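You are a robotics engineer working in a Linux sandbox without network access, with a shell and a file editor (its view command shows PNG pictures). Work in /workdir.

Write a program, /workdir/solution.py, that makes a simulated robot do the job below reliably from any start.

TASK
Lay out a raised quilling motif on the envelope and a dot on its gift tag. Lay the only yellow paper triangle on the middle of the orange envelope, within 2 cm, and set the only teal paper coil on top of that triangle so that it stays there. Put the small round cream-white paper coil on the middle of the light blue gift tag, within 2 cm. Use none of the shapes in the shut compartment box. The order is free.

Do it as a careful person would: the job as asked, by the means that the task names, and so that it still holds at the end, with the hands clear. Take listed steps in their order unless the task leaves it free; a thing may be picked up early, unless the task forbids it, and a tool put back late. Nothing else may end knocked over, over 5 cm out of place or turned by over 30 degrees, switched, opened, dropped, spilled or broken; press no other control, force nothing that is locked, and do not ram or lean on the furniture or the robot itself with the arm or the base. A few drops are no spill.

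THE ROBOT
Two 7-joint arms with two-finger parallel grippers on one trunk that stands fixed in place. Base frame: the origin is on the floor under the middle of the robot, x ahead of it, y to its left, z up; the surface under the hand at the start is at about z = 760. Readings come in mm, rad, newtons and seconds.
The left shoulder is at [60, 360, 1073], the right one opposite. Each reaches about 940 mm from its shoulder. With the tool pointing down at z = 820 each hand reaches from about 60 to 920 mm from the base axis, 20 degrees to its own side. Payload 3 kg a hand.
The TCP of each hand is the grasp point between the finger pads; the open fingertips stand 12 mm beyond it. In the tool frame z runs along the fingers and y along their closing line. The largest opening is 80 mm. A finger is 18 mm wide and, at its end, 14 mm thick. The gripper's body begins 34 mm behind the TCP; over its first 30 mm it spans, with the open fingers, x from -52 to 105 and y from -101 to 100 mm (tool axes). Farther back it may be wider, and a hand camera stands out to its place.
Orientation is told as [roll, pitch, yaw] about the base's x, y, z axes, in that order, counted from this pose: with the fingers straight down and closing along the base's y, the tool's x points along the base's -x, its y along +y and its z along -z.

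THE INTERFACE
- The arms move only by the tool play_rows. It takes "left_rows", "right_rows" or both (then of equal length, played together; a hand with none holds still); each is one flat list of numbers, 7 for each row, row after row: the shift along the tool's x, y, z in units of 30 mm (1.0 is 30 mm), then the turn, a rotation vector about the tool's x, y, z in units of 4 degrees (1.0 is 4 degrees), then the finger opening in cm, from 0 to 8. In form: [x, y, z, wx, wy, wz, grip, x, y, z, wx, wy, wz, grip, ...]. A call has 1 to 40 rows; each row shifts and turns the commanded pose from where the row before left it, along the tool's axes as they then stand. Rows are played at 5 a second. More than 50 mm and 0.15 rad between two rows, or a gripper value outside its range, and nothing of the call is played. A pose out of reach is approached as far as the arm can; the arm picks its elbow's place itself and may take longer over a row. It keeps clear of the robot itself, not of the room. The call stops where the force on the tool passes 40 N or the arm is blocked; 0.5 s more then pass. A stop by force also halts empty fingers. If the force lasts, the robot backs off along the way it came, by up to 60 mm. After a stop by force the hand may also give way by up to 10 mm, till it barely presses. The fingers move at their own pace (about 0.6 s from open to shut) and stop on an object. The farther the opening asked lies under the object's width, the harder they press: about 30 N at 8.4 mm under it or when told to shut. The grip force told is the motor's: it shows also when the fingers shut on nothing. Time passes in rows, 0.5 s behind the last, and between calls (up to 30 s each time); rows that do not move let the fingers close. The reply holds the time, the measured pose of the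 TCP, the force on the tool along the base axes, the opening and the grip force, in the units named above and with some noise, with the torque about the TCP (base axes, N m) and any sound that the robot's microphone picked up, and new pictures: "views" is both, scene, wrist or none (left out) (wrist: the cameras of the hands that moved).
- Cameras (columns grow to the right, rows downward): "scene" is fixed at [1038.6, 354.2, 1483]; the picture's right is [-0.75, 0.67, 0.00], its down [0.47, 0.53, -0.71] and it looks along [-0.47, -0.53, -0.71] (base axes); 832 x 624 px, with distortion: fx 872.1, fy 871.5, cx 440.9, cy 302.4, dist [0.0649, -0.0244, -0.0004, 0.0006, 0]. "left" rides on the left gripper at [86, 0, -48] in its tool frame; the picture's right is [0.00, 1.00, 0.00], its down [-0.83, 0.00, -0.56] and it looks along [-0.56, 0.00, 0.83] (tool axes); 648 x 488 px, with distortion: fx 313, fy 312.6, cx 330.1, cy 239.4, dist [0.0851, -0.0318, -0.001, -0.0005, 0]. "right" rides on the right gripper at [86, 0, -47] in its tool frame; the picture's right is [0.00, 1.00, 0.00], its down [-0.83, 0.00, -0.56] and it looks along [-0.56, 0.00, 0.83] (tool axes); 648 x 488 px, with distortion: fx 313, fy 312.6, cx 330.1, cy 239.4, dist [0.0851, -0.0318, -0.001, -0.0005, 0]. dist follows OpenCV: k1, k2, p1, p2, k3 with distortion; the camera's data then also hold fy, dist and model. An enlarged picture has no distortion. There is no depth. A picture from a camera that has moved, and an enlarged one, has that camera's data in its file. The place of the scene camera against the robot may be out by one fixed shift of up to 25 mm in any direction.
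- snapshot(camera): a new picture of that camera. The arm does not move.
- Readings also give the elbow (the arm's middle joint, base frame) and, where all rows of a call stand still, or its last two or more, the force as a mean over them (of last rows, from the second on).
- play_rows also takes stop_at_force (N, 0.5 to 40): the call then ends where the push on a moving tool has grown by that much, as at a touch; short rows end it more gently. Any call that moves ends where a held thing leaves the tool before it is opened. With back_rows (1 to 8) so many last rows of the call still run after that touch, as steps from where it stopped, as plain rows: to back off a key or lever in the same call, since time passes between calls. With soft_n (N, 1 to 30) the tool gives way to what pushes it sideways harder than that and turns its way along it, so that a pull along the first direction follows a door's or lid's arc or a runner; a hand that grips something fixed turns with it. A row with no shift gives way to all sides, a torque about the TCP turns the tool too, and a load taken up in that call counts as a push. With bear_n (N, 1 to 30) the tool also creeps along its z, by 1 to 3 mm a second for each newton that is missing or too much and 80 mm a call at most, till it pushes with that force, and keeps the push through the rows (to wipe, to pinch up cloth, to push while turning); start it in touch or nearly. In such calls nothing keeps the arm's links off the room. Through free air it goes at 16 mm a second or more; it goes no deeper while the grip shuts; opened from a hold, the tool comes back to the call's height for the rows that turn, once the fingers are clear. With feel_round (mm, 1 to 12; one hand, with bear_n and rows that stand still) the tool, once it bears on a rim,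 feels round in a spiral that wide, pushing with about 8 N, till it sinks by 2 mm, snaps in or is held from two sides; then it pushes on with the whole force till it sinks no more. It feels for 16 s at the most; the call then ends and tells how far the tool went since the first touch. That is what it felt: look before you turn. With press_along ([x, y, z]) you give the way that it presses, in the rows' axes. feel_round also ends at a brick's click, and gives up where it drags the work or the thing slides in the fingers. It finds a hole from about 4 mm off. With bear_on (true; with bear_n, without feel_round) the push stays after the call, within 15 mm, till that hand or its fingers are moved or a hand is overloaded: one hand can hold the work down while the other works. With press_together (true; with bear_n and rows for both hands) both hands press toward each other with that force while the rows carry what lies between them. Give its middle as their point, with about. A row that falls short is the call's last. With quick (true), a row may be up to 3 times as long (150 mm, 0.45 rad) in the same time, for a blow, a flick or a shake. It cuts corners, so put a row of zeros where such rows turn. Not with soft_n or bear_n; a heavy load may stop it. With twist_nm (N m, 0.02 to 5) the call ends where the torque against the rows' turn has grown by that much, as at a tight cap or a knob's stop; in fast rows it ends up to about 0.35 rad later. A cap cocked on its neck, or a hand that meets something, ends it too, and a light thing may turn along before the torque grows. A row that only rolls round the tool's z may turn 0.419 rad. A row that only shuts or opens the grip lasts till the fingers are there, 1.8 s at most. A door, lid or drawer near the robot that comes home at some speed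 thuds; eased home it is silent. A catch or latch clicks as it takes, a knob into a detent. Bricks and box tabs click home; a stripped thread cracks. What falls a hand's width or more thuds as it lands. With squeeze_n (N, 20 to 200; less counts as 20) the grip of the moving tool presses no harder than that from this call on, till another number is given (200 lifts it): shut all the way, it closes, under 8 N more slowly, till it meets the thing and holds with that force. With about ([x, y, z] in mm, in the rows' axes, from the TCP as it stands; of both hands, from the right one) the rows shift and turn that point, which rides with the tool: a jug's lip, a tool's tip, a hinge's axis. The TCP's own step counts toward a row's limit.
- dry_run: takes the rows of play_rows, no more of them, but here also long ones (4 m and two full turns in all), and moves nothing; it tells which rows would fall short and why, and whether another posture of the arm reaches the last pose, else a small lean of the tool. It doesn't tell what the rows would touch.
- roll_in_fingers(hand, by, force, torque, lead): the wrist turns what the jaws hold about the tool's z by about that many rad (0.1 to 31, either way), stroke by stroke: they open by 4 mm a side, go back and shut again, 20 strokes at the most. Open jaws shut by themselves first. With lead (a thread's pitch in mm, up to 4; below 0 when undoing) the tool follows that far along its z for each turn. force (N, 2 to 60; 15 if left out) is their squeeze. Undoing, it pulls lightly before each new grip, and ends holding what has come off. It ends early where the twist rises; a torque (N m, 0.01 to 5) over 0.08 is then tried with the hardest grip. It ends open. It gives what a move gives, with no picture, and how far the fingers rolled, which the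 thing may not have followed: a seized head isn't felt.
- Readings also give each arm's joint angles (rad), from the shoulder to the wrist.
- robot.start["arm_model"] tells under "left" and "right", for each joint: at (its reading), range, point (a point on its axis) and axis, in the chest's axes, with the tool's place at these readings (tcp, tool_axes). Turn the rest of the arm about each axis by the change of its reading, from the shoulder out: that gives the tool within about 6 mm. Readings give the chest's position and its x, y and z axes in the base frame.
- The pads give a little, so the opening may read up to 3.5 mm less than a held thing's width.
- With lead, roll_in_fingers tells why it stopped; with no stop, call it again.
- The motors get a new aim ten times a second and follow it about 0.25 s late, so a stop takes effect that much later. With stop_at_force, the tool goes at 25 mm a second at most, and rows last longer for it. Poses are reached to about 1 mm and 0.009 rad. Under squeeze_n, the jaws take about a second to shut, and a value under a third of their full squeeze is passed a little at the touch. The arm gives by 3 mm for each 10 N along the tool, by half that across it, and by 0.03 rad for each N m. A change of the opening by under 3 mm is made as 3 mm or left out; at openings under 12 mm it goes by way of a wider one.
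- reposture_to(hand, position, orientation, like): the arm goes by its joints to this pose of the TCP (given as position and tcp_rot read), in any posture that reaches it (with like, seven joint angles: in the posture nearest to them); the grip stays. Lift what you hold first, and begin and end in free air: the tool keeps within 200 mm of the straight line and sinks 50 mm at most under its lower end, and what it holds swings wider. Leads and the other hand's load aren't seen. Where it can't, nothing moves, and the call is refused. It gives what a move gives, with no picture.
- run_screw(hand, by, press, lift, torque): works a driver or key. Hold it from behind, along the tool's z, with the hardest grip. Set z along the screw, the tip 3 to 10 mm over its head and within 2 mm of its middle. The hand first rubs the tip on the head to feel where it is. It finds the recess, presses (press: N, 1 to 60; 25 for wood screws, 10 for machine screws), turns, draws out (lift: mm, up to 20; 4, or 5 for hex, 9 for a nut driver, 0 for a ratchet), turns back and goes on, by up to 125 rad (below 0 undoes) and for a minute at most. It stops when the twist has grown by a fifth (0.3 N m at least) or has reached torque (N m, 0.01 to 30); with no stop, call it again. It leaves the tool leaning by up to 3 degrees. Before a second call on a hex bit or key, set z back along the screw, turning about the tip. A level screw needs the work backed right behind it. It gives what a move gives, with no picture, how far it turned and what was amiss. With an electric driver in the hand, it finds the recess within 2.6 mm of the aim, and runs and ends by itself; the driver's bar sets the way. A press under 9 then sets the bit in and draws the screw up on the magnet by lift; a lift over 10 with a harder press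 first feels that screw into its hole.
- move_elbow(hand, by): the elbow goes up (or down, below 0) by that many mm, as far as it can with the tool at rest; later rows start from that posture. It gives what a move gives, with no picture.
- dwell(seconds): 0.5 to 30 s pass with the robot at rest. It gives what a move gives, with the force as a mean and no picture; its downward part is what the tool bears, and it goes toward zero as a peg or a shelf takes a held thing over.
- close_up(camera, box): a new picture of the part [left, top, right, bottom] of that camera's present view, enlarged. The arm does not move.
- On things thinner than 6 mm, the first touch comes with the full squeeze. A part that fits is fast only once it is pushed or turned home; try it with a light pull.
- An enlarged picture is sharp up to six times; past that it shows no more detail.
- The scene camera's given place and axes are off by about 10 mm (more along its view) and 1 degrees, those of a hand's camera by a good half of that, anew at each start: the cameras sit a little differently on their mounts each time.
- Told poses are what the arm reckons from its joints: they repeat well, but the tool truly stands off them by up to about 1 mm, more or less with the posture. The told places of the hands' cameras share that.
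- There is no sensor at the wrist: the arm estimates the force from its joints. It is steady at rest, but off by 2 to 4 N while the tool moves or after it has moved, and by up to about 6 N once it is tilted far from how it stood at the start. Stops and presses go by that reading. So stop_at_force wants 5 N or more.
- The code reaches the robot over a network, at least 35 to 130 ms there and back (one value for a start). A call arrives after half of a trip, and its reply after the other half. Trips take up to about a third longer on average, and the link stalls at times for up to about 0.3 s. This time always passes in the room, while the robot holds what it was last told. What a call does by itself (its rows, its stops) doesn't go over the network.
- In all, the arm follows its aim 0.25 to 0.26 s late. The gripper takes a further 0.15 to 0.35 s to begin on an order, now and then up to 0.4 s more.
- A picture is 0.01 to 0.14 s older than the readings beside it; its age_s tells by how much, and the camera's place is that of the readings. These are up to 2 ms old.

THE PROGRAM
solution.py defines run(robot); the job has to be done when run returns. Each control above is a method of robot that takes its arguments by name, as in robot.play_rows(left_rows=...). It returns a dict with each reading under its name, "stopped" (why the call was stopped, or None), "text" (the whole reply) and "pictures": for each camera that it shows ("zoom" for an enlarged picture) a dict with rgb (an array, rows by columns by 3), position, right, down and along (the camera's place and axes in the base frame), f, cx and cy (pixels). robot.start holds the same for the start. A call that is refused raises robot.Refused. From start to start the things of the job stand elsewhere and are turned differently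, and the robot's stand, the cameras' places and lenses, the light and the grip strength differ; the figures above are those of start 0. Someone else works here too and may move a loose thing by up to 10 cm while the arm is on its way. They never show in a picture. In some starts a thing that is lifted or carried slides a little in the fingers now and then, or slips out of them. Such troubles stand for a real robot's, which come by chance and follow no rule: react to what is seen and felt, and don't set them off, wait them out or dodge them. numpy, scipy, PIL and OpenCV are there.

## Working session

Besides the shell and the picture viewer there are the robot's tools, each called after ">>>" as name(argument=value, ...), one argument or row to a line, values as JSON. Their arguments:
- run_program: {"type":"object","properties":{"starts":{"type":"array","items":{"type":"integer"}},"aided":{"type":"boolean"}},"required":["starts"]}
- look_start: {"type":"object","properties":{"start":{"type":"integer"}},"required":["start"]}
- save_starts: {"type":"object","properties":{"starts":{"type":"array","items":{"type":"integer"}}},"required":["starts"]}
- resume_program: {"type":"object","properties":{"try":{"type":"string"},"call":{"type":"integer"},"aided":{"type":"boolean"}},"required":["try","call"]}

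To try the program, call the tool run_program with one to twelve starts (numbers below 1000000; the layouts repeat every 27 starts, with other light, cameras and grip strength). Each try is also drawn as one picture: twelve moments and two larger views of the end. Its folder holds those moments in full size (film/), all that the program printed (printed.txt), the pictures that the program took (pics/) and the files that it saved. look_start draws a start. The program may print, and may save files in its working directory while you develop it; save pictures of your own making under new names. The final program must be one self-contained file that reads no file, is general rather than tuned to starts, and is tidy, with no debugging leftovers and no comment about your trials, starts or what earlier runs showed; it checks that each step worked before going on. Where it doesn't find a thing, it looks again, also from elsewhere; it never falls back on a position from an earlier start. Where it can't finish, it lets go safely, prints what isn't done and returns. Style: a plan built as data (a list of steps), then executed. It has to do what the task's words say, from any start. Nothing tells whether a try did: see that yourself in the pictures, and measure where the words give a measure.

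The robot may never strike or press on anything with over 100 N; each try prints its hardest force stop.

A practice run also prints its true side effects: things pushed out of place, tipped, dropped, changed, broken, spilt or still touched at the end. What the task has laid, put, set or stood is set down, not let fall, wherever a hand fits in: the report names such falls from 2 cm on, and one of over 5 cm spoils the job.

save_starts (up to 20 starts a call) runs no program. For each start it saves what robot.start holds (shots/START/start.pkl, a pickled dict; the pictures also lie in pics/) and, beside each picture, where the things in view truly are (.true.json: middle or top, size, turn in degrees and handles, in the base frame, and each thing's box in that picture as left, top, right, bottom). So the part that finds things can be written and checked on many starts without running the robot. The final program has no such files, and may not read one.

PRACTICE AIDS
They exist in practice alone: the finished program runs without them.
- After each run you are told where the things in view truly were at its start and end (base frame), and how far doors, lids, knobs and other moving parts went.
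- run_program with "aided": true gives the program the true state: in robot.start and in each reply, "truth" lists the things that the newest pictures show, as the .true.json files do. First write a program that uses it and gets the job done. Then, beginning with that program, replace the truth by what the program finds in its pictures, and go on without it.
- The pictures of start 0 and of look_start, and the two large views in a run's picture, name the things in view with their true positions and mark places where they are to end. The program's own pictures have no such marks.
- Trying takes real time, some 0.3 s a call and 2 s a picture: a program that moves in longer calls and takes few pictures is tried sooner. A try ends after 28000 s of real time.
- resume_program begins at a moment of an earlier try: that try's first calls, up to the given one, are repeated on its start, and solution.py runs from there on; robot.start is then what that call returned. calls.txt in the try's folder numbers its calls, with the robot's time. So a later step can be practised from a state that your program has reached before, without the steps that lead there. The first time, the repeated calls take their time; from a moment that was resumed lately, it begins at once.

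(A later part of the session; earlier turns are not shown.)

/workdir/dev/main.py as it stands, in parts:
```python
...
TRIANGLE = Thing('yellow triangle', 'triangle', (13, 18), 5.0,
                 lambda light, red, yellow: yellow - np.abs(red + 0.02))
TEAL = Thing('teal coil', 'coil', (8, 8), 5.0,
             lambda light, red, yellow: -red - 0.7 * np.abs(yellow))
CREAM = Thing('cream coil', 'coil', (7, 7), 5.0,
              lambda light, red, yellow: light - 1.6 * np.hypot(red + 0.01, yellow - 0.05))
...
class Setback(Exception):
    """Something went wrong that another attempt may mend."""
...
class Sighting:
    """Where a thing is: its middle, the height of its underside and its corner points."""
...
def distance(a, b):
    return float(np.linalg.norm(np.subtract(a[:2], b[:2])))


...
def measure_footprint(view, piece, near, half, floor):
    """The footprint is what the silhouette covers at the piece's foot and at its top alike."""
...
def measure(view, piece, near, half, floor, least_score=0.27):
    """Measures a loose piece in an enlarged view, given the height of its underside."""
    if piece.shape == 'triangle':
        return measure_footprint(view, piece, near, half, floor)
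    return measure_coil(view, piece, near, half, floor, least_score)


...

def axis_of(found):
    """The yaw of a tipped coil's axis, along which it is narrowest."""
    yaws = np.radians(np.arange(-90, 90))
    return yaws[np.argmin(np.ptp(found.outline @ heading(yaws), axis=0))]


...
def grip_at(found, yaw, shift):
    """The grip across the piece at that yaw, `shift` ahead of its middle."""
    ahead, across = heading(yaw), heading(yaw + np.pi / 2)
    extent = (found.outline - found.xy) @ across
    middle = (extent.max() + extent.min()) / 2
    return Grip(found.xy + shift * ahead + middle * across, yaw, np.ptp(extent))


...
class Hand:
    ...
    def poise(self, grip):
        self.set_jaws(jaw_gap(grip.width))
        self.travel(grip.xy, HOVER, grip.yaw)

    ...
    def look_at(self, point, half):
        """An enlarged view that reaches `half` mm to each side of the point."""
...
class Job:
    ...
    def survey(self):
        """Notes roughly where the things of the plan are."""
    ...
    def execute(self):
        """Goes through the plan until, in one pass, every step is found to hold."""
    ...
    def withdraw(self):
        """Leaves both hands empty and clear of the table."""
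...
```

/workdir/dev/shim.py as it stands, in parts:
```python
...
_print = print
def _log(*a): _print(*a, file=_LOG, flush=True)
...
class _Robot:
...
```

```bash
cd /workdir; sed -n 420,760p dev/main.py
```

```text
def choose_grip(view, piece, found, failed_yaws):
    """(yaw, shift) of a grip that the piece can't turn out of, with room for the fingers."""
    room = free_room(view, found.xy, 48, [(piece, found)])
    options = []
    for yaw in np.linspace(-YAW_LIMIT, YAW_LIMIT, 67):
        if grip_at(found, yaw, 0).width > min(grip_at(found, yaw + turn, 0).width
                                              for turn in np.linspace(-0.2, 0.2, 9)) + 0.06:
            continue
        for shift in (0, -3, 3, -5.5, 5.5):
            grip = grip_at(found, yaw, shift)
            side = np.linspace(grip.width / 2 + 1, jaw_gap(grip.width) / 2 + PAD[1], 20)
            ahead, across = np.meshgrid(np.linspace(-PAD[0] / 2, PAD[0] / 2, 19), np.r_[side, -side])
            under = grip.xy + np.outer(ahead, heading(yaw)) + np.outer(across, heading(yaw + np.pi / 2))
            clearance = np.minimum(room(under), 9)
            merit = clearance.min() - 20 * np.mean(clearance == 0) - 0.8 * abs(yaw) - 0.6 * abs(shift)
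            merit -= 4 * sum(abs(yaw - failed) < 0.35 for failed in failed_yaws)
            options.append((merit, yaw, shift))
    if not options:
        raise Setback(f'the {piece.name} offers no sound grip')
    return max(options)[1:]


def choose_route(room, reachable, start, end):
    """Legs (goal, is the way to it free) of the straight or bent route with the least clutter."""
    aside = heading(bearing(start, end) + np.pi / 2)
    routes = []
    for share, bend in product((0.5, 0.2, 0.8), (0, -25, 25, -50, 50, -75, 75)):
        corner = reachable(start + share * (end - start) + bend * aside)
        legs, cost = [], abs(bend) / 4
        for first, last in ((start, corner), (corner, end)):
            points = np.linspace(first, last, int(distance(first, last) / 8) + 2)
            roomy = room(points) > BERTH
            free = roomy[:-1] & roomy[1:]
            changes = np.append(free[:-1] != free[1:], True)
            legs += zip(points[1:][changes], free[changes])
            cost += 0 if free.all() else 40 + distance(first, last) * np.mean(~free)
        routes.append((cost, legs))
    return min(routes, key=lambda route: route[0])[1]


def fit_mount(views, points):
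    """The mounting error (shift, turn) under which all views put a piece at the same place.

    Also returns that place and the largest disagreement that is left.
    """
    pixels = [view.project(point) for view, point in zip(views, points)]
    height = points[0][2]

    def misses(guess):
        place = np.append(guess[6:], height)
        return np.concatenate([(replace(view, mount=guess[:6]).project(place) - pixel)
                               * np.linalg.norm(place - view.origin) / view.picture['f']
                               for view, pixel in zip(views, pixels)])

    spread = np.array([6, 6, 6, 0.012, 0.012, 0.012])
    fit = least_squares(lambda guess: np.append(misses(guess) / 0.2, guess[:6] / spread),
                        np.append(views[0].mount, points[0][:2]), x_scale=np.append(spread, [6, 6]))
    return fit.x[:6], fit.x[6:], np.abs(misses(fit.x)).max()


# ---------------------------------------------------------------- a hand

class Hand:
    """One arm with its gripper and camera. The tool always points straight down."""

    def __init__(self, robot, side):
        self.robot, self.side = robot, side
        self.sign = 1 if side == 'left' else -1
        self.shoulder = np.array(SHOULDER) * [1, self.sign]
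        self.reading = robot.start
        self.aim, self.aim_axes = self.position, self.axes
        self.opening = 80.0
        self.load = None
        self.mount = np.zeros(6)
        self.calibrated = False
        self.cast = None
        self.last_view = None
        self.tip = TIP

    @property
    def position(self):
        return np.array(self.reading[f'{self.side}_position'], float)

    @property
    def axes(self):
        return tool_axes(*self.reading[f'{self.side}_tcp_rot'])

    @property
    def width(self):
        return self.reading[f'{self.side}_gripper_width']

    def reachable(self, xy):
        """The place nearest to xy that the TCP reaches."""
        arm = np.asarray(xy[:2], float) - self.shoulder
        arm[1] = np.clip(arm[1], -ACROSS, ACROSS)
        length = np.linalg.norm(arm)
        return self.shoulder + arm * np.clip(length, *REACH) / length

    def shortfall(self, xy):
        return distance(xy, self.reachable(xy))

    def holds(self):
        return self.width > self.opening + 0.7 and self.reading[f'{self.side}_gripper_force'] > 1

    def play(self, target, axes, step, rest, **options):
        """Plays a straight move and `rest` still rows; returns why it was stopped, or None."""
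        shift = target - self.aim
        turn = Rotation.from_matrix(self.aim_axes.T @ axes).as_rotvec()
        count = int(max(np.linalg.norm(shift) / step, np.linalg.norm(turn) / 0.1)) + 1
        rows, jaws = [], self.opening / 10
        for index in range(count):
            frame = self.aim_axes @ Rotation.from_rotvec(turn * index / count).as_matrix()
            rows.append([*(frame.T @ shift / count / 30), *(np.degrees(turn / count) / 4), jaws])
        rows += [[0] * 6 + [jaws]] * rest
        stopped = None
        while rows and not stopped:
            batch, rows = rows[:40], rows[40:]
            self.reading = self.robot.play_rows(**{f'{self.side}_rows': np.ravel(batch).tolist()},
                                                views='none', **options)
            stopped = self.reading['stopped']
        error = self.position - target
        if stopped or np.linalg.norm(error) > 1.3:
            self.aim, self.aim_axes = self.position, self.axes
        else:
            self.aim, self.aim_axes = target + error / 2, axes
        if self.load and not self.holds():
            self.recheck_load()
        return stopped

    def recheck_load(self):
        """Lets the fingers settle; if the piece is gone, opens them so that nothing rides along."""
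        load, self.load = self.load, None
        self.set_jaws(self.opening)
        if not self.holds():
            self.set_jaws(jaw_gap(load.piece.size[0]))
            raise Setback(f'the {load.piece.name} slipped out of the fingers')
        self.load = load

    def move(self, xy=None, z=None, yaw=None, step=30.0):
        """Goes in a straight line, and makes sure that it arrives."""
        target = np.array([*(self.aim[:2] if xy is None else xy[:2]), self.aim[2] if z is None else z])
        axes = self.aim_axes if yaw is None else tool_axes(0, 0, yaw)
        for _ in range(3):
            stopped = self.play(target, axes, step, rest=2)
            if stopped:
                raise Setback(f'the {self.side} hand was stopped: {stopped}')
            askew = Rotation.from_matrix(self.axes.T @ axes).magnitude()
            if np.linalg.norm(self.position - target) < 1.5 and askew < 0.03:
                return
        if np.linalg.norm(self.position - target) > 4 or askew > 0.06:
            raise Setback(f'the {self.side} hand does not reach {np.round(target)}')

    def rise(self, z=CLEAR):
        if self.position[2] < z - 2:
            self.move(z=z, step=8)

    def travel(self, xy, z, yaw=0.0):
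        self.rise()
        self.move(self.reachable(xy), z, yaw)

    def park(self):
        place = np.array(PARK) * [1, self.sign]
        if distance(self.position, place) > 10:
            self.rise(STUDY)
            self.move(place, LOOKOUT, 0.0)

    def poise(self, grip):
        self.set_jaws(jaw_gap(grip.width))
        self.travel(grip.xy, HOVER, grip.yaw)

    def carry(self, xy):
        """Takes the held piece to xy, close above the table wherever the way is free."""
        for goal, free in choose_route(self.load.room, self.reachable, self.aim[:2], self.reachable(xy)):
            height = SKIM + self.load.hang if free else CLEAR
            if abs(self.aim[2] - height) > 1.5:
                self.move(z=height, step=6)
            self.move(goal, height, 0.0, step=15)

    def set_jaws(self, opening):
        """Waits till the fingers have that opening or press on something."""
        self.opening = float(np.clip(opening, 0, 80))
        for _ in range(3):
            self.play(self.aim, self.aim_axes, 1, rest=3, squeeze_n=20)
            if self.holds() or abs(self.width - self.opening) < 1.5:
                return

    def creep(self, lowest):
        """Goes slowly down to that TCP height; returns the height of a contact on the way, or None.

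        The force reading is coarse, so a stop far above `lowest` has to repeat to count.
        """
        before = np.inf
        while self.play(np.append(self.aim[:2], lowest), self.aim_axes, 0.5, rest=1, stop_at_force=5):
            height = self.position[2]
            if height < lowest + 5.2 or height > before - 0.7:
                return height
            before = height
        return None

    def touch_down(self, expected):
        """Creeps to a contact that is expected at that TCP height; returns its height."""
        height = self.creep(expected - 4)
        if height is None:
            raise Setback(f'the {self.side} hand felt nothing under it')
        return height

    def view(self, picture):
        return View(picture, self.position, self.axes, self.mount, self.cast)

    def look(self):
        self.last_view = self.view(self.robot.snapshot(camera=self.side)['pictures'][self.side])
        return self.last_view

    def look_at(self, point, half):
        """An enlarged view that reaches `half` mm to each side of the point."""
        lens = replace(self.last_view, mount=self.mount)
        point = lens.tcp + lens.axes @ self.axes.T @ (np.asarray(point) - self.position)
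        size = np.array(lens.picture['rgb'].shape[1::-1])
        reach = max(lens.picture['f'] * half / np.linalg.norm(point - lens.origin), size[0] / 12)
        reach = np.minimum(reach * size / size[0], size / 2)
        middle = np.clip(lens.project(point), reach, size - reach)
        box = [int(edge) for edge in (*(middle - reach), *(middle + reach))]
        return self.view(self.robot.close_up(camera=self.side, box=box)['pictures']['zoom'])

    def look_down(self, xy):
        """An enlarged view from nearly straight above, with the fingers off to the hand's own side."""
        yaw = 1.3 * self.sign
        self.travel(xy + 66 * heading(yaw), STUDY, yaw)
        return self.look_at([*xy, TABLE + 5], 34)


# ---------------------------------------------------------------- the job

class Job:
    def __init__(self, robot):
        self.hands = [Hand(robot, 'left'), Hand(robot, 'right')]
        self.places = {}        # where each thing was last seen or let go
        self.released = {}      # where the fingers last were at each piece
        self.laid = set()       # pieces that were set down and have not been found wanting since
        self.approved = {}      # where each piece lay when its step was last seen to hold
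        self.undone = {step: 'it was not begun' for step in PLAN}

    def use(self, hand):
        """Makes room for the hand."""
        for other in self.hands:
            if other is not hand:
                other.park()
        return hand

    def hand_for(self, *places):
        """The hand that reaches the first place and, as far as it can, the others too."""
        def effort(hand):
            return (max(hand.shortfall(places[0]) - 4, 0),
                    max(max(hand.shortfall(place) - 10, 0) for place in places),
                    sum(distance(place, hand.shoulder) for place in places))
        return min(self.hands, key=effort)

    # Finding things

    def overview(self, hand, x, y, yaw):
        self.use(hand).travel((x, y * hand.sign), LOOKOUT, yaw * hand.sign)
        return hand.look()

    def survey(self):
        """Notes roughly where the things of the plan are."""
        views = []
        for hand in self.hands:
            overviews = [self.overview(hand, *lookout) for lookout in LOOKOUTS[:2]]
            hand.cast = colour_cast([view.picture for view in overviews])
            views += [replace(view, cast=hand.cast) for view in overviews]
        for thing in {thing for step in PLAN for thing in (step.piece, step.base)}:
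            places = [place for view in views for place in rough_places(view, thing)]
            if places:
                self.places[thing] = min(places, key=lambda place: place[0])[1]

    def leads(self, thing, partner):
        """Yields (place, yaw to look from): the last known place, then what a search turns up."""
        last = self.places.get(thing)
        hands = self.hands
        if last is not None:
            yield last, 0.0
            hand = self.hand_for(last, *partner)
            self.use(hand).travel(last + [20, 0], TABLE + 170)
            for _, place in rough_places(hand.look(), thing)[:2]:
                yield place, 0.0
            hands = sorted(hands, key=lambda other: other is not hand)
        for lookouts in (LOOKOUTS[:3], LOOKOUTS[3:]):
            for hand in hands:
                for x, y, yaw in lookouts:
                    for _, place in rough_places(self.overview(hand, x, y, yaw), thing)[:2]:
                        yield place, yaw * hand.sign
        if last is not None:
            yield from ((last, yaw) for yaw in (-1.3, 1.3))

    def locate(self, thing, goal=None):
        """Returns the hand that has looked and what it measured; `goal` guides the choice of hand."""
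        partner = [] if goal is None else [goal]
        tried = []
        for place, yaw in self.leads(thing, partner):
            repeats = sum(distance(place, xy) < 12 and abs(yaw - turn) < 0.5 for xy, turn in tried)
            if repeats > 1:
                continue
            tried.append((place, yaw))
            hand = self.hand_for(place, *partner)
            if hand.shortfall(place) > 60:
                continue
            study = self.study_sheet if thing.shape == 'sheet' else self.study_piece
            found = study(self.use(hand), thing, place, yaw)
            if found:
                self.places[thing] = found.xy
                return hand, found
        self.places.pop(thing, None)
        raise Impasse(f'the {thing.name} is nowhere to be seen')

    def study_sheet(self, hand, sheet, place, yaw):
        for _ in range(2):
            hand.travel(place - 30 * heading(yaw), TABLE + 170, yaw)
            found = [entry for entry in find_sheets(hand.look(), sheet)
                     if distance(entry[1].xy, place) < 160]
            if not found:
                return None
            _, sighting, whole = min(found, key=lambda entry: entry[0])
            if whole:
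                return sighting
            place = sighting.xy
        return None

    def study_piece(self, hand, piece, place, yaw):
        hand.travel(place + 35 * heading(yaw), STUDY, yaw)
        half = 30 if hand.calibrated else 42
        found = examine(hand.look_at([*place, TABLE + piece.height], half), piece, place, half)
        if not hand.calibrated:
            return found and self.calibrate(hand, piece, found)
        handled = piece in self.released and distance(place, self.released[piece]) < 120
        if piece.shape == 'coil' and handled and not (found and piece in self.laid):
            return self.study_fallen(hand, piece, found.xy if found else place) or found
        return found

    def study_fallen(self, hand, coil, place):
        """A fallen coil may lie on its side, or on a corner of the triangle; two more views tell."""
        view = hand.look_down(place)
```

```bash
cd /workdir; sed -n 760,1045p dev/main.py; cat dev/shim.py; cat dev/e15.py; cat dev/e14.py
```

```text
        view = hand.look_down(place)
        found = measure_tipped(view, coil, place) or examine(view, coil, place, 24)
        if found is None or found.tipped:
            return found
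        floor = floor_at(view, found.xy)
        hand.move(hand.reachable(found.xy), HOVER)
        view = hand.look_at([*found.xy, floor + coil.height], 24)
        aslant = [measure(view, coil, found.xy, 10, floor + lift) for lift in (0, TRIANGLE.height)]
        return min(filter(None, aslant), key=lambda seen: distance(seen.xy, found.xy), default=found)

    def calibrate(self, hand, piece, found):
        """Views the piece from several poses to learn how the camera sits on the hand."""
        poses = [((35, 0), STUDY, 0), ((0, 0), HOVER, 0.9), ((0, 0), HOVER, 0), ((0, 0), HOVER, -0.9),
                 ((0, 35), STUDY + 50, 0), ((35, 0), STUDY, 0)]
        views, points = [], []
        for offset, z, yaw in poses:
            hand.travel(found.xy + offset, z, yaw)
            view = hand.look_at([*found.xy, found.floor + piece.height], 34)
            seen = measure(view, piece, found.xy, 34, found.floor)
            if seen is None:
                return None
            views.append(view)
            points.append([*seen.xy, found.floor + piece.height])
        mount, xy, disagreement = fit_mount(views, points)
        if disagreement > 0.9:
            return None
        hand.mount, hand.calibrated = mount, True
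        return examine(replace(view, mount=mount), piece, xy, 24)

    # Moving things

    def scout(self, hand, start, end, known):
        """Looks across the way that a piece is to take; returns the free room there."""
        middle = (start + end) / 2
        yaw = 0.7 * (bearing(start, end) % np.pi - np.pi / 2)
        hand.travel(middle - 30 * heading(yaw), LOOKOUT, yaw)
        return free_room(hand.look(), middle, distance(start, end) / 2 + 110, known)

    @contextmanager
    def handling(self, hand, piece):
        """Sees to it that the hand ends empty, and notes where the piece is left."""
        try:
            yield
        finally:
            if hand.load:
                self.put_back(hand)
            self.places[piece] = self.released[piece] = hand.position[:2]

    def pick(self, hand, piece, found, room, failed_yaws):
        """Chooses a grip, takes a last look from above it and pinches the piece."""
        hand.travel(found.xy + [20, 0], STUDY)
        yaw, shift = choose_grip(hand.look(), piece, found, failed_yaws)
        hand.poise(grip_at(found, yaw, shift))
        view = hand.look_at([*found.xy, found.floor + piece.height], 24)
        seen = (measure(view, piece, found.xy, 24, found.floor)
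                or measure_footprint(view, piece, found.xy, 24, found.floor))
        if seen is None or distance(seen.xy, found.xy) > 3:
            raise Setback(f'the {piece.name} is no longer where it was')
        failed_yaws.append(yaw)
        self.pinch(hand, piece, seen, grip_at(seen, yaw, shift), room)
        failed_yaws.pop()

    def pinch(self, hand, piece, seen, grip, room):
        """Lowers the poised fingers round the piece and closes them."""
        if hand.shortfall(grip.xy) > 8:
            raise Setback(f'the {piece.name} is out of reach')
        self.laid.discard(piece)
        contact = seen.floor + hand.tip
        hand.move(grip.xy, contact + piece.height + 3, grip.yaw, step=6)
        if seen.floor < TABLE + TRIANGLE.height and distance(grip.xy, hand.shoulder) > FOLDED:
            height = hand.touch_down(contact)
        else:
            height = hand.creep(contact + TIP_GAP + 0.3)
        if height is not None:
            if height > contact + 3:
                raise Setback(f'a finger came down on something by the {piece.name}')
            hand.tip = height - seen.floor
            hand.move(grip.xy, height + TIP_GAP, step=2)
        hand.set_jaws(grip.width - PINCH)
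        if not hand.holds() or hand.width > grip.width + 2.5:
            hand.set_jaws(jaw_gap(grip.width))
            raise Setback(f'the fingers did not close on the {piece.name}')
        offset = np.array([(seen.xy - hand.position[:2]) @ hand.axes[:2, 0],
                           (seen.xy - grip.xy) @ hand.axes[:2, 1]])
        hand.load = Load(piece, offset, hand.position[2] - seen.floor, seen.xy, room)

    def let_go(self, hand):
        """Eases the pressure on a piece that has been set down, opens and lifts the fingers off it."""
        piece, hand.load = hand.load.piece, None
        hand.move(z=hand.position[2] + 0.8)
        hand.set_jaws(jaw_gap(hand.width))
        self.laid.add(piece)
        hand.rise()

    def set_on_level(self, hand, xy, floor):
        """Carries the held piece to xy and sets it down on the table or a sheet."""
        load = hand.load
        hand.carry(xy - tool_axes(0, 0, 0)[:2, :2] @ load.offset)
        hand.move(z=floor + load.hang + 6.5, step=6)
        if hand.touch_down(floor + load.hang) > floor + load.hang + 4:
            raise Impasse(f'something lies where the {load.piece.name} is to go')
        self.let_go(hand)

    def set_on_piece(self, hand, base, target):
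        """Comes down beside the base, slides over it and centres the held coil by sight."""
        load, top = hand.load, target.floor + base.height
        over = top + load.hang + 5
        beside = min(target.xy + [[0, 34], [0, -34]],
                     key=lambda place: distance(place, load.refuge) + 50 * hand.shortfall(place))
        if distance(load.refuge, target.xy) < 34:
            load.refuge = beside
        hand.carry(beside)
        hand.move(z=over, step=6)
        seen = measure(hand.look_at([*target.xy, top], 28), base, target.xy, 28, target.floor)
        if seen is None or distance(seen.xy, target.xy) > 6:
            raise Setback(f'the {base.name} is no longer where it was')
        held = self.held_place(hand, hand.position[2] - load.hang)
        offset = hand.axes[:2, :2] @ load.offset if held is None else held - hand.position[:2]
        for _ in range(4):
            hand.move(seen.xy - offset, over, step=6)
            hand.touch_down(top + load.hang)
            held = self.held_place(hand, top)
            if held is None or distance(held, seen.xy) < 1.5:
                return self.let_go(hand)
            offset = held - hand.position[:2]
            hand.move(z=over, step=3)
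        raise Setback(f'the {load.piece.name} could not be centred')

    def held_place(self, hand, floor):
        """Middle of the held piece, given the height of its underside; None if it can't be made out."""
        piece = hand.load.piece
        view = hand.look_at([*hand.position[:2], floor + piece.height / 2], 24)
        seen = measure_footprint(view, piece, hand.position, 20, floor)
        return seen and seen.xy

    def set_aside(self, hand, place):
        """Sets the held piece down on a free spot short of the place; returns that spot."""
        inwards = bearing(place, hand.shoulder)
        spots = hand.reachable(place) + [depth * heading(inwards + turn)
                                         for depth, turn in product((30, 60), (0, -0.9, 0.9))]
        spot = spots[np.argmax(np.minimum(hand.load.room(spots), BERTH))]
        self.set_on_level(hand, spot, TABLE)
        return spot

    def put_back(self, hand):
        """Sets the held piece down at its refuge or, failing that, under the hand."""
        load = hand.load
        try:
            self.set_on_level(hand, load.refuge, TABLE)
        except Setback:
            if hand.load:
                hand.creep(TABLE + load.hang)
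                self.let_go(hand)

    def tip_back(self, hand, coil, found):
        """Takes a coil that lies on its side into the open and tips it back onto its face.

        One that has tumbled off the triangle has its top at the end that points away from there.
        """
        room = self.scout(self.use(hand), found.xy, found.xy, known=[])
        yaw = axis_of(found)
        end = 1 if (found.xy - self.places.get(TRIANGLE, hand.shoulder)) @ heading(yaw) > 0 else -1
        grip = grip_at(found, yaw, 7.5 * end)
        with self.handling(hand, coil):
            hand.poise(grip)
            self.pinch(hand, coil, found, grip, room)
            spot = self.set_aside(hand, found.xy)
        for _ in range(4):
            found = measure_tipped(hand.look_down(spot), coil, spot)
            if found is None:
                return
            self.places[coil] = spot = found.xy
            self.topple(hand, coil, found, end)

    def topple(self, hand, coil, found, end):
        """Pushes at one end of a tipped coil with a rising stroke, so that it turns rather than slides."""
        yaw = axis_of(found)
        stroke = np.append(-end * heading(yaw), 0.6)
        contact = np.append(found.xy - stroke[:2] * (PAD[0] + coil.height) / 2, found.floor + hand.tip + 4)
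        first, last = contact - 3 * stroke, contact + 8 * stroke
        hand.set_jaws(0)
        hand.travel(first, HOVER, yaw)
        hand.move(z=first[2] + 7, step=6)
        if hand.creep(first[2]) is not None:
            raise Setback(f'a finger came down on something by the {coil.name}')
        hand.move(last, last[2], step=2)
        hand.rise()

    def carry_out(self, step, failed_yaws):
        """Moves the step's piece onto its base."""
        hand, found = self.locate(step.piece, self.places.get(step.base))
        if found.tipped:
            return self.tip_back(hand, step.piece, found)
        _, target = self.locate(step.base, found.xy)
        if distance(target.xy, self.approved.get(step.base, target.xy)) > 5:
            raise Impasse(f'the {step.base.name} has been moved since it was laid')
        known = [(step.piece, found), (step.base, target)]
        room = self.scout(self.use(hand), found.xy, hand.reachable(target.xy), known)
        with self.handling(hand, step.piece):
            self.pick(hand, step.piece, found, room, failed_yaws)
            if hand.shortfall(target.xy) > (step.within - 3 if step.base.shape == 'sheet' else 8):
                self.set_aside(hand, target.xy)     # for the other hand to take over
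            elif step.base.shape == 'sheet':
                self.set_on_level(hand, target.xy, target.floor + step.base.height)
            else:
                self.set_on_piece(hand, step.base, target)

    # Running the plan

    def fault(self, step):
        """What is still wrong with the step's result, or None."""
        if step.piece not in self.laid:
            return 'it has not been set down there'
        _, found = self.locate(step.piece, self.places.get(step.base))
        if found.tipped:
            return f'the {step.piece.name} lies on its side'
        _, base = self.locate(step.base, found.xy)
        off = distance(found.xy, base.xy)
        if off > step.within:
            return f'the {step.piece.name} lies {off:.0f} mm from the middle of the {step.base.name}'
        if found.floor < base.floor + step.base.height - 2:
            return f'the {step.piece.name} is not on top of the {step.base.name}'
        return None

    def perform(self, step):
        """Works on the step until its result is seen to hold; returns whether it held at once."""
        failed_yaws = []
        for attempt in range(ATTEMPTS + 1):
            try:
                fault = self.fault(step)
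                if fault is None:
                    self.undone.pop(step, None)
                    self.approved[step.piece] = self.places[step.piece]
                    return attempt == 0
                self.undone[step] = fault
                if step.piece in self.laid:
                    print(f'Checked: {fault}.')
                    self.laid.remove(step.piece)
                if attempt < ATTEMPTS:
                    self.carry_out(step, failed_yaws)
            except Setback as setback:
                print(f'Setback: {setback}.')
                self.undone[step] = str(setback)
                if isinstance(setback, Impasse):
                    break
        return False

    def execute(self):
        """Goes through the plan until, in one pass, every step is found to hold."""
        for _ in range(ROUNDS):
            settled = True
            for step in PLAN:
                if any(earlier.piece is step.base for earlier in self.undone):
                    self.undone[step] = f'the {step.base.name} is not in its place'
                else:
                    settled &= self.perform(step)
            if settled:
                return

    def withdraw(self):
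        """Leaves both hands empty and clear of the table."""
        for hand in self.hands:
            try:
                if hand.load:
                    self.put_back(hand)
                hand.park()
            except (Setback, hand.robot.Refused) as trouble:
                print(f'The {hand.side} hand could not be parked: {trouble}.')


def run(robot):
    job = Job(robot)
    try:
        job.survey()
        job.execute()
    except (Setback, robot.Refused) as trouble:
        print(f'Had to stop: {trouble}.')
    job.withdraw()
    for step, reason in job.undone.items():
        print(f'Not done: {step.piece.name} on the {step.base.name}, as {reason}.')
    if not job.undone:
        print('Done: the motif is on the envelope and the dot is on the tag.')


# ---- dev shim
import functools, traceback
_LOG = open('log.txt', 'w'); _T = {'T': None}; _N = ['tri', 'env', 'teal', 'cream', 'tag']
np.set_printoptions(precision=1, suppress=True, linewidth=200)
_print = print
def _log(*a): _print(*a, file=_LOG, flush=True)
def _s(v):
    if isinstance(v, Thing): return v.name
    if isinstance(v, Hand): return v.side
    if isinstance(v, Sighting): return f'S({v.xy},{v.floor})'
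    if isinstance(v, View): return 'view'
    if isinstance(v, Step): return v.piece.name
    if isinstance(v, Job) or callable(v): return ''
    if isinstance(v, (tuple, list)): return '[' + ' '.join(_s(x) for x in v) + ']'
    if isinstance(v, float): return f'{v:.2f}'
    return str(v)
class _Robot:
    def __init__(s, r): s.r = r; s.start = r.start; s.Refused = r.Refused; s.n = 0; s.pics = 0; s.note(r.start)
    def note(s, o):
        T = o.get('truth')
        if T:
            for n, a, b in zip(_N, _T['T'] or T, T):
                if _T['T'] is None: _log('   truth', n, b['centre'], b['yaw'])
                elif np.linalg.norm(np.subtract(a['centre'], b['centre'])) > 1.5 or abs(a['tilt'] - b['tilt']) > 3:
                    _log('      *', n, a['centre'], '->', b['centre'], 'yaw', b['yaw'], 'tilt', b['tilt'])
            _T['T'] = T[:5]
    def __getattr__(s, name):
        def call(**k):
            o = getattr(s.r, name)(**k); s.n += 1
            side = k.get('camera') or ('left' if 'left_rows' in k else 'right')
            if 'camera' in k: _log(f'    #{s.n} {name} {side}')
            else: _log(f'    #{s.n} {side}', np.array(o[side + '_position']), 'yaw %.2f' % o[side + '_tcp_rot'][2], 'w', o[side + '_gripper_width'], o[side + '_gripper_force'], 'F', np.array(o[side + '_ft_force']), str(o['stopped'] or '')[:75].replace('the force on the tool','F'), 't', o['t'])
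            s.note(o); return o
        return call
def _wrap(f):
    @functools.wraps(f)
    def g(*a, **k):
        try: r = f(*a, **k)
        except Exception as e:
            _log(f.__name__, _s(a), 'RAISED', repr(e)); raise
        _log(f.__name__, _s(a), '=>', _s(r)); return r
    return g
_fr, _cr, _K = free_room, choose_route, {'n': 0}
def free_room(view, centre, half, known):
    room = _fr(view, centre, half, known); _K[id(room)] = (view, centre, half); return room
def choose_route(room, reachable, start, end):
    legs = _cr(room, reachable, start, end); view, centre, half = _K[id(room)]
    flat = Map(view, centre, half, 1.5, 763.); r = room(flat.xy.reshape(-1, 2)).reshape(flat.xy.shape[:2])
    im = np.clip(flat.rgb * 120 / np.median(flat.rgb), 0, 255).astype(np.uint8)[:, :, ::-1].copy()
    cv2.drawContours(im, cv2.findContours((r == 0).astype(np.uint8), cv2.RETR_LIST, cv2.CHAIN_APPROX_NONE)[0], -1, (0, 0, 255), 1)
    a = start
    for b, free in legs:
        cv2.line(im, tuple(map(int, flat.cells(a)[::-1])), tuple(map(int, flat.cells(b)[::-1])), (0, 255, 0) if free else (255, 0, 0), 1); a = b
    _K['n'] += 1; cv2.imwrite(f"route{_K['n']}.png", cv2.resize(im, (260, 260), interpolation=cv2.INTER_AREA))
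    _log('route', start, [(np.round(g).tolist(), bool(f)) for g, f in legs]); return legs
for _n in ('examine', 'measure_tipped', 'measure', 'choose_grip', 'fit_mount', 'rough_places'): globals()[_n] = _wrap(globals()[_n])
for _n in ('locate', 'tip_back', 'topple', 'pick', 'held_place', 'fault', 'carry_out'): setattr(Job, _n, _wrap(getattr(Job, _n)))
_run = run
def run(robot):
    r = _Robot(robot)
    try: _run(r)
    finally: print('calls', r.n); _LOG.flush()


def run(robot):
    r = _Robot(robot); job = Job(r)
    for h in job.hands: h.opening = h.width
    job.survey(); job.laid |= {CREAM, TRIANGLE}
    job.places[TEAL] = job.released[TEAL] = np.array(_T['T'][2]['centre'][:2]); print('teal', _T['T'][2])
    job.execute(); job.withdraw(); print(job.undone, _T['T'][2])

# ---- stress: slips above the triangle's edge, recovered by the job itself
def _truth(i): return _T['T'][i]
def run(robot):
    global print
    r = _Robot(robot)
    rng = np.random.default_rng(int(robot.start['left_position'][0] * 10) + 2)
    job = Job(r); job.survey()
    job.perform(PLAN[0]); job.perform(PLAN[1])
    notes = []
    print = lambda s: (notes.append(s.split(': ')[-1].replace('the ', '')[:46]), _log('PRINT', s))
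    for k, coil in enumerate([CREAM] * 5):
        i, step = (3, PLAN[0]) if coil is CREAM else (2, PLAN[2])
        _log('=========== drop', k); notes.clear()
        job.__dict__.pop('set_aside', None)
        if k % 2:
            def on_tag(hand, place):
                spot = hand.reachable(job.places[TAG]); job.set_on_level(hand, spot, TABLE); return spot
            job.set_aside = on_tag
        try:
            hand, found = job.locate(coil, job.places[TRIANGLE])
            _, target = job.locate(TRIANGLE, found.xy)
            if hand.shortfall(target.xy) > 2: continue
            room = job.scout(job.use(hand), found.xy, target.xy, [(coil, found), (TRIANGLE, target)])
            with job.handling(hand, coil):
                job.pick(hand, coil, found, room, [])
                a = rng.uniform(0, 2 * np.pi); d = rng.uniform(0.5, 3)
                if False:
                    far = np.linalg.norm(target.outline - target.xy, axis=1); tip = target.outline[rng.choice(np.flatnonzero(far > far.max() - 1.5))]
                    a = bearing(target.xy, tip); d = rng.uniform(-5, -2)
                edge = max((s for s in np.arange(0, 14, .2) if cv2.pointPolygonTest(target.outline, tuple(map(float, target.xy + s * heading(a))), False) >= 0))
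                load = hand.load
                hand.carry(target.xy + [0, 34]); over = 766 + load.hang + 5; hand.move(z=over, step=6)
                hand.move(target.xy + (edge + d) * heading(a) - hand.axes[:2, :2] @ load.offset, over, step=6)
                hand.load = None; hand.set_jaws(20)
        except Setback as e:
            d = np.nan; notes.append('setup ' + str(e)[:30])
        t = _truth(i); tri = _truth(0)['centre']; n0 = r.n
        head = f"{k} {coil.name[:4]} d {d:.1f} tilt {t['tilt']} z {t['centre'][2]:.0f} dist {distance(t['centre'], tri):.0f}"
        for _ in range(2):
            job.perform(PLAN[1]); job.perform(step)
            if step not in job.undone: break
        t = _truth(i); base = _truth(4 if coil is CREAM else 0)
        _print(head, f"=> tilt {t['tilt']} z {t['centre'][2]:.0f} off {distance(t['centre'], base['centre']):.0f} tri {distance(tri, _truth(0)['centre']):.0f} calls {r.n - n0}", 'FAILED' * (step in job.undone), [n for n in notes if ' lies ' not in n or 'side' in n][:5])
        if step in job.undone: break
    job.withdraw()
```

```bash
cd /workdir; python3 - <<'E'
p='dev/main.py'; s=open(p).read()
old='''        hand.poise(grip_at(found, yaw, shift))
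        view = hand.look_at([*found.xy, found.floor + piece.height], 24)
        seen = (measure(view, piece, found.xy, 24, found.floor)
                or measure_footprint(view, piece, found.xy, 24, found.floor))
        if seen is None or distance(seen.xy, found.xy) > 3:
            raise Setback(f'the {piece.name} is no longer where it was')
        failed_yaws.append(yaw)
        self.pinch'''
new='''        failed_yaws.append(yaw)
        hand.poise(grip_at(found, yaw, shift))
        view = hand.look_at([*found.xy, found.floor + piece.height], 24)
        seen = measure(view, piece, found.xy, 24, found.floor)
        if seen is None or distance(seen.xy, found.xy) > 3:
            raise Setback(f'the {piece.name} does not show where it was')
        self.pinch'''
assert old in s
open(p,'w').write(s.replace(old,new))
E
cat > dev/e15.py <<'E'


def run(robot):
    global print
    r = _Robot(robot); job = Job(r)
    notes = []
    print = lambda s: (notes.append(s[:70]), _log('PRINT', s))
    for h in job.hands: h.opening = h.width
    job.survey(); job.laid |= {CREAM, TRIANGLE}
    job.places[TEAL] = job.released[TEAL] = np.array(_T['T'][2]['centre'][:2]); _print('teal', _T['T'][2])
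    job.execute(); job.withdraw(); _print(len(notes), notes[:6]); _print(job.undone, _T['T'][2])
E
cat dev/main.py dev/shim.py dev/e15.py > solution.py
```

```text
(no output)
```

>>> resume_program(
  try="045_start309",
  call=187,
  aided=true,
)

```text
start 309: the program ran to its end; ended at 1094 s after 481 calls; force stops 0; side effects: none; picture: runs/055_start309/film.png
truly, at the start (base frame, mm): quilled triangle middle [501.0, 205.0, 762.0], turned 119.0 degrees; gift envelope middle [650.0, 50.0, 760.0], turned -91.0 degrees; quilled coil middle [497.0, 288.0, 762.0], turned -30.0 degrees; quilled coil middle [428.0, -88.0, 762.0], turned 129.0 degrees; gift tag middle [605.0, -180.0, 760.0], turned 94.0 degrees; craft glue tip cap middle [620.0, -250.0, 767.0], turned -90.0 degrees; orange envelope flap middle [649.0, -34.0, 760.0], turned to -0.0 degrees (shut 0.0, open 178.0); craft glue bottle middle [578.0, -15.0, 772.0], turned -20.0 degrees; orange envelope end middle [649.0, -24.0, 761.0], turned to -0.6 degrees (shut 0.0, open 70.0); quilled triangle middle [621.0, 193.0, 762.0], turned -90.0 degrees; gift tag middle [690.0, -350.0, 760.0], turned -82.0 degrees; craft glue nozzle middle [593.0, 28.0, 772.0], turned -20.0 degrees; quilled triangle middle [750.0, 0.0, 763.0], turned -90.0 degrees; orange envelope end middle [651.0, 124.0, 760.0], turned to 0.1 degrees (shut 0.0, open 70.0); quilled triangle middle [743.0, 26.0, 762.0], turned -90.0 degrees; quilled triangle middle [703.0, 66.0, 762.0], turned -90.0 degrees
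truly, at the end (base frame, mm): quilled triangle middle [639.0, 54.0, 764.0], turned 125.0 degrees; gift envelope middle [651.0, 50.0, 760.0], turned -91.0 degrees; quilled coil middle [639.0, 52.0, 769.0], turned -85.0 degrees; quilled coil middle [604.0, -181.0, 763.0], turned 130.0 degrees; gift tag middle [605.0, -180.0, 760.0], turned 95.0 degrees; green envelope end middle [596.0, -529.0, 760.0], turned to 0.1 degrees (shut 0.0, open 70.0); gift envelope middle [670.0, -525.0, 760.0], turned 3.0 degrees; craft glue tip cap middle [620.0, -250.0, 767.0], turned -90.0 degrees; gift tag middle [690.0, -350.0, 760.0], turned -82.0 degrees; green envelope end middle [744.0, -521.0, 761.0], turned to -0.6 degrees (shut 0.0, open 70.0); quilled triangle middle [621.0, 193.0, 762.0], turned -90.0 degrees
truly, parts that move: orange envelope flap turns from 0 (shut) to 178 (open) degrees: -0 at the start, -0 to -0 on the way, -0 at the end; orange envelope end turns from 0 (shut) to 70 (open) degrees: -0.6 at the start, -0.6 to -0.6 on the way, -0.6 at the end; orange envelope end turns from 0 (shut) to 70 (open) degrees: 0.1 at the start, 0 to 0.1 on the way, 0.1 at the end; orange envelope end turns from 0 (shut) to 70 (open) degrees: -0.6 at the start, -1.1 to -0.6 on the way, -0.6 at the end; green envelope end turns from 0 (shut) to 70 (open) degrees: 0.1 at the start, 0.1 to 0.1 on the way, 0.1 at the end; green envelope end turns from 0 (shut) to 70 (open) degrees: -0.6 at the start, -0.6 to -0.6 on the way, -0.6 at the end; orange envelope end turns from 0 (shut) to 70 (open) degrees: 0.1 at the start, -0.6 to 0.1 on the way, -0.6 at the end; tweezer leg turns from 0 (shut) to 6 (open) degrees: -0 at the start, -0 to -0 on the way, -0 at the end
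teal {'name': 'quilled coil', 'centre': [656.0, 51.0, 765.0], 'size': [8.0, 8.0, 5.0], 'yaw': -86.0, 'tilt': 34, 'foot_top_z': [761.0, 770.0]}
24 ['Setback: the teal coil does not show where it was.', 'Setback: the teal coil does not show where it was.', 'Setback: the teal coil does not show where it was.', 'Setback: the teal coil does not show where it was.', 'Setback: the teal coil does not show where it was.', 'Setback: the teal coil does not show where it was.']
{} {'name': 'quilled coil', 'centre': [639.0, 52.0, 769.0], 'size': [8.0, 8.0, 5.0], 'yaw': -85.0, 'tilt': 0, 'foot_top_z': [766.0, 771.0]}
```

```bash
cd /workdir; grep -E "choose_grip|^measure |PRINT|^pick|^locate \[ teal" runs/055_start309/log.txt | grep -v "yellow" | cut -c1-170 | sed -n 1,75p
```

```text
measure [view cream coil [ 615.1 -180. ] 42 760.00] => S([ 613.5 -179.9],760.0)
measure [view cream coil [ 613.5 -179.9] 34 760.00] => S([ 613.7 -179.7],760.0)
measure [view cream coil [ 613.5 -179.9] 34 760.00] => S([ 609.  -172.5],760.0)
measure [view cream coil [ 613.5 -179.9] 34 760.00] => S([ 613.9 -179.8],760.0)
measure [view cream coil [ 613.5 -179.9] 34 760.00] => S([ 611.3 -188.3],760.0)
measure [view cream coil [ 613.5 -179.9] 34 760.00] => S([ 614.  -179.9],760.0)
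measure [view cream coil [ 613.5 -179.9] 34 760.00] => S([ 613.9 -179.7],760.0)
measure [view cream coil [ 603.9 -181.3] 24 760.00] => S([ 604.  -181.3],760.0)
measure [view teal coil [656.  51.] 30 761.00] => None
measure [view teal coil [656.  51.] 24 761.00] => S([656.7  51.4],761.0)
measure [view teal coil [656.7  51.4] 10 761.00] => S([657.   52.2],761.0)
measure [view teal coil [656.7  51.4] 10 766.00] => None
locate [ teal coil [640.7  51.7]] => [left S([657.   52.2],761.0)]
choose_grip [view teal coil S([657.   52.2],761.0) []] => [0.10 0]
measure [view teal coil [657.   52.2] 24 761.00] => None
pick [ left teal coil S([657.   52.2],761.0)  [0.10]] RAISED Setback('the teal coil does not show where it was')
PRINT Setback: the teal coil does not show where it was.
measure [view teal coil [656.9  52.2] 30 761.00] => None
measure [view teal coil [656.9  52.2] 24 761.00] => S([656.7  51.4],761.0)
measure [view teal coil [656.7  51.4] 10 761.00] => S([657.  52.],761.0)
measure [view teal coil [656.7  51.4] 10 766.00] => None
locate [ teal coil [641.  52.]] => [left S([657.  52.],761.0)]
choose_grip [view teal coil S([657.  52.],761.0) [0.10]] => [0.50 5.50]
measure [view teal coil [657.  52.] 24 761.00] => None
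pick [ left teal coil S([657.  52.],761.0)  [0.10 0.50]] RAISED Setback('the teal coil does not show where it was')
PRINT Setback: the teal coil does not show where it was.
measure [view teal coil [661.5  54.4] 30 761.00] => S([657.1  51.2],761.0)
measure [view teal coil [657.1  51.2] 24 761.00] => S([656.8  51.5],761.0)
measure [view teal coil [656.8  51.5] 10 761.00] => S([656.9  52.4],761.0)
measure [view teal coil [656.8  51.5] 10 766.00] => None
locate [ teal coil [640.8  51.5]] => [left S([656.9  52.4],761.0)]
choose_grip [view teal coil S([656.9  52.4],761.0) [0.10 0.50]] => [-0.30 0]
measure [view teal coil [656.9  52.4] 24 761.00] => None
pick [ left teal coil S([656.9  52.4],761.0)  [0.10 0.50 -0.30]] RAISED Setback('the teal coil does not show where it was')
PRINT Setback: the teal coil does not show where it was.
measure [view teal coil [657.4  52.1] 30 761.00] => None
measure [view teal coil [657.4  52.1] 24 761.00] => S([656.6  51.4],761.0)
measure [view teal coil [656.6  51.4] 10 761.00] => S([657.2  52.5],761.0)
measure [view teal coil [656.6  51.4] 10 766.00] => None
locate [ teal coil [640.9  51.6]] => [left S([657.2  52.5],761.0)]
choose_grip [view teal coil S([657.2  52.5],761.0) [0.10 0.50 -0.30]] => [0.15 0]
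measure [view teal coil [657.2  52.5] 24 761.00] => None
pick [ left teal coil S([657.2  52.5],761.0)  [0.10 0.50 -0.30 0.15]] RAISED Setback('the teal coil does not show where it was')
PRINT Setback: the teal coil does not show where it was.
measure [view teal coil [657.8  52.6] 30 761.00] => None
measure [view teal coil [657.8  52.6] 24 761.00] => S([656.6  51.4],761.0)
measure [view teal coil [656.6  51.4] 10 761.00] => S([656.8  52.1],761.0)
measure [view teal coil [656.6  51.4] 10 766.00] => None
locate [ teal coil [640.7  51.8]] => [left S([656.8  52.1],761.0)]
choose_grip [view teal coil S([656.8  52.1],761.0) [0.10 0.50 -0.30 0.15]] => [-0.65 0]
measure [view teal coil [656.8  52.1] 24 761.00] => None
pick [ left teal coil S([656.8  52.1],761.0)  [0.10 0.50 -0.30 0.15 -0.65]] RAISED Setback('the teal coil does not show where it was')
PRINT Setback: the teal coil does not show where it was.
measure [view teal coil [657.   51.8] 30 761.00] => None
measure [view teal coil [657.   51.8] 24 761.00] => S([656.6  51.3],761.0)
measure [view teal coil [656.6  51.3] 10 761.00] => S([656.9  52.2],761.0)
measure [view teal coil [656.6  51.3] 10 766.00] => None
locate [ teal coil [640.7  51.7]] => [left S([656.9  52.2],761.0)]
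choose_grip [view teal coil S([656.9  52.2],761.0) [0.10 0.50 -0.30 0.15 -0.65]] => [0.85 0]
measure [view teal coil [656.9  52.2] 24 761.00] => None
pick [ left teal coil S([656.9  52.2],761.0)  [0.10 0.50 -0.30 0.15 -0.65 0.85]] RAISED Setback('the teal coil does not show where it was')
PRINT Setback: the teal coil does not show where it was.
measure [view teal coil [656.9  52.2] 30 761.00] => None
measure [view teal coil [656.9  52.2] 24 761.00] => S([656.5  51.2],761.0)
measure [view teal coil [656.5  51.2] 10 761.00] => S([656.9  52.4],761.0)
measure [view teal coil [656.5  51.2] 10 766.00] => None
locate [ teal coil [640.7  51.8]] => [left S([656.9  52.4],761.0)]
choose_grip [view teal coil S([656.9  52.4],761.0) [0.10 0.50 -0.30 0.15 -0.65 0.85]] => [-1.00 0]
measure [view teal coil [656.9  52.4] 24 761.00] => None
pick [ left teal coil S([656.9  52.4],761.0)  [0.10 0.50 -0.30 0.15 -0.65 0.85 -1.00]] RAISED Setback('the teal coil does not show where it was')
PRINT Setback: the teal coil does not show where it was.
measure [view teal coil [657.9  52.2] 30 761.00] => None
measure [view teal coil [657.9  52.2] 24 761.00] => S([656.6  51.4],761.0)
measure [view teal coil [656.6  51.4] 10 761.00] => S([656.8  52.1],761.0)
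measure [view teal coil [656.6  51.4] 10 766.00] => None
```

```bash
cd /workdir; python3 - <<'E'
p='dev/main.py'; s=open(p).read()
old='''        seen = measure(view, piece, found.xy, 24, found.floor)
        if seen is None or distance(seen.xy, found.xy) > 3:
            raise Setback(f'the {piece.name} does not show where it was')
'''
new='''        seen = measure(view, piece, found.xy, 24, found.floor) or measure_leaning(view, piece, found)
        if seen is None or distance(seen.xy, found.xy) > 3:
            raise Setback(f'the {piece.name} is no longer where it was')
'''
assert old in s
s=s.replace(old,new)
old='''def axis_of(found):'''
new='''def measure_leaning(view, piece, found):
    """A piece that leans away hides its face; the middle of its silhouette has to do."""
    seen = measure_footprint(view, replace(piece, height=0), found.xy, 24, found.floor + piece.height / 2)
    return seen and Sighting(seen.xy, found.floor, found.outline + seen.xy - found.xy)


def axis_of(found):'''
assert old in s
s=s.replace(old,new)
open(p,'w').write(s)
E
cat dev/main.py dev/shim.py dev/e15.py > solution.py
```

```text
(no output)
```

>>> resume_program(
  try="045_start309",
  call=187,
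  aided=true,
)

```text
start 309: the program crashed; ended at 346 s after 16 calls; force stops 0; side effects: none; picture: runs/056_start309/film.png
truly, at the start (base frame, mm): quilled triangle middle [501.0, 205.0, 762.0], turned 119.0 degrees; gift envelope middle [650.0, 50.0, 760.0], turned -91.0 degrees; quilled coil middle [497.0, 288.0, 762.0], turned -30.0 degrees; quilled coil middle [428.0, -88.0, 762.0], turned 129.0 degrees; gift tag middle [605.0, -180.0, 760.0], turned 94.0 degrees; craft glue tip cap middle [620.0, -250.0, 767.0], turned -90.0 degrees; orange envelope flap middle [649.0, -34.0, 760.0], turned to -0.0 degrees (shut 0.0, open 178.0); craft glue bottle middle [578.0, -15.0, 772.0], turned -20.0 degrees; orange envelope end middle [649.0, -24.0, 761.0], turned to -0.6 degrees (shut 0.0, open 70.0); quilled triangle middle [621.0, 193.0, 762.0], turned -90.0 degrees; gift tag middle [690.0, -350.0, 760.0], turned -82.0 degrees; craft glue nozzle middle [593.0, 28.0, 772.0], turned -20.0 degrees; quilled triangle middle [750.0, 0.0, 763.0], turned -90.0 degrees; orange envelope end middle [651.0, 124.0, 760.0], turned to 0.1 degrees (shut 0.0, open 70.0); quilled triangle middle [743.0, 26.0, 762.0], turned -90.0 degrees; quilled triangle middle [703.0, 66.0, 762.0], turned -90.0 degrees
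truly, at the end (base frame, mm): quilled triangle middle [640.0, 53.0, 764.0], turned 124.0 degrees; gift envelope middle [651.0, 50.0, 760.0], turned -91.0 degrees; quilled coil middle [656.0, 51.0, 765.0], turned -86.0 degrees; quilled coil middle [604.0, -181.0, 763.0], turned 130.0 degrees; gift tag middle [605.0, -180.0, 760.0], turned 95.0 degrees; tweezer leg middle [614.0, 444.0, 765.0], turned to -0.0 degrees (shut 0.0, open 6.0); craft tweezers middle [620.0, 444.0, 765.0], turned -78.0 degrees; craft glue tip cap middle [620.0, -250.0, 767.0], turned -90.0 degrees; craft glue bottle middle [578.0, -15.0, 772.0], turned -20.0 degrees; quilled triangle middle [725.0, 444.0, 766.0], turned -90.0 degrees; quilled triangle middle [725.0, 481.0, 766.0], turned -90.0 degrees; quilled triangle middle [723.0, 417.0, 766.0], turned -90.0 degrees; quilled triangle middle [727.0, 508.0, 766.0], turned -90.0 degrees; quilled triangle middle [725.0, 546.0, 766.0], turned -90.0 degrees; quilled triangle middle [724.0, 571.0, 766.0], turned -90.0 degrees; quilled triangle middle [748.0, 415.0, 766.0], turned -90.0 degrees
truly, parts that move: orange envelope flap turns from 0 (shut) to 178 (open) degrees: -0 at the start, -0 to -0 on the way, -0 at the end; orange envelope end turns from 0 (shut) to 70 (open) degrees: -0.6 at the start, -0.6 to -0.6 on the way, -0.6 at the end; orange envelope end turns from 0 (shut) to 70 (open) degrees: 0.1 at the start, 0.1 to 0.1 on the way, 0.1 at the end; orange envelope end turns from 0 (shut) to 70 (open) degrees: -0.6 at the start, -0.6 to -0.6 on the way, -0.6 at the end; green envelope end turns from 0 (shut) to 70 (open) degrees: 0.1 at the start, 0.1 to 0.1 on the way, 0.1 at the end; green envelope end turns from 0 (shut)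 to 70 (open) degrees: -0.6 at the start, -0.6 to -0.6 on the way, -0.6 at the end; orange envelope end turns from 0 (shut) to 70 (open) degrees: 0.1 at the start, -0.6 to 0.1 on the way, -0.6 at the end; tweezer leg turns from 0 (shut) to 6 (open) degrees: -0 at the start, -0 to -0 on the way, -0 at the end
teal {'name': 'quilled coil', 'centre': [656.0, 51.0, 765.0], 'size': [8.0, 8.0, 5.0], 'yaw': -86.0, 'tilt': 34, 'foot_top_z': [761.0, 770.0]}
Traceback (most recent call last):
  File "solution.py", line 1121, in run
    job.execute(); job.withdraw(); _print(len(notes), notes[:6]); _print(job.undone, _T['T'][2])
    ~~~~~~~~~~~^^
  File "solution.py", line 1020, in execute
    settled &= self.perform(step)
               ~~~~~~~~~~~~^^^^^^
  File "solution.py", line 994, in perform
    fault = self.fault(step)
  File "solution.py", line 1086, in g
    try: r = f(*a, **k)
             ~^^^^^^^^^
  File "solution.py", line 978, in fault
    _, found = self.locate(step.piece, self.places.get(step.base))
               ~~~~~~~~~~~^^^^^^^^^^^^^^^^^^^^^^^^^^^^^^^^^^^^^^^^
  File "solution.py", line 1086, in g
    try: r = f(*a, **k)
             ~^^^^^^^^^
  File "solution.py", line 724, in locate
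    for place, yaw in self.leads(thing, partner):
                      ~~~~~~~~~~^^^^^^^^^^^^^^^^
  File "solution.py", line 715, in leads
    for _, place in rough_places(self.overview(hand, x, y, yaw), thing)[:2]:
                                 ~~~~~~~~~~~~~^^^^^^^^^^^^^^^^^
  File "solution.py", line 686, in overview
    self.use(hand).travel((x, y * hand.sign), LOOKOUT, yaw * hand.sign)
    ~~~~~~~~~~~~~~~~~~~~~^^^^^^^^^^^^^^^^^^^^^^^^^^^^^^^^^^^^^^^^^^^^^^
  File "solution.py", line 584, in travel
    self.move(self.reachable(xy), z, yaw)
    ~~~~~~~~~^^^^^^^^^^^^^^^^^^^^^^^^^^^^
  File "solution.py", line 569, in move
    stopped = self.play(target, axes, step, rest=2)
  File "solution.py", line 543, in play
    self.reading = self.robot.play_rows(**{f'{self.side}_rows': np.ravel(batch).tolist()},
                   ~~~~~~~~~~~~~~~~~~~~^^^^^^^^^^^^^^^^^^^^^^^^^^^^^^^^^^^^^^^^^^^^^^^^^^^
  File "solution.py", line 1081, in call
    s.note(o); return o
    ~~~~~~^^^
  File "solution.py", line 1073, in note
    _log('      *', n, a['centre'], '->', b['centre'], 'yaw', b['yaw'], 'tilt', b['tilt'])
                                                              ~^^^^^^^
KeyError: 'yaw'
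```

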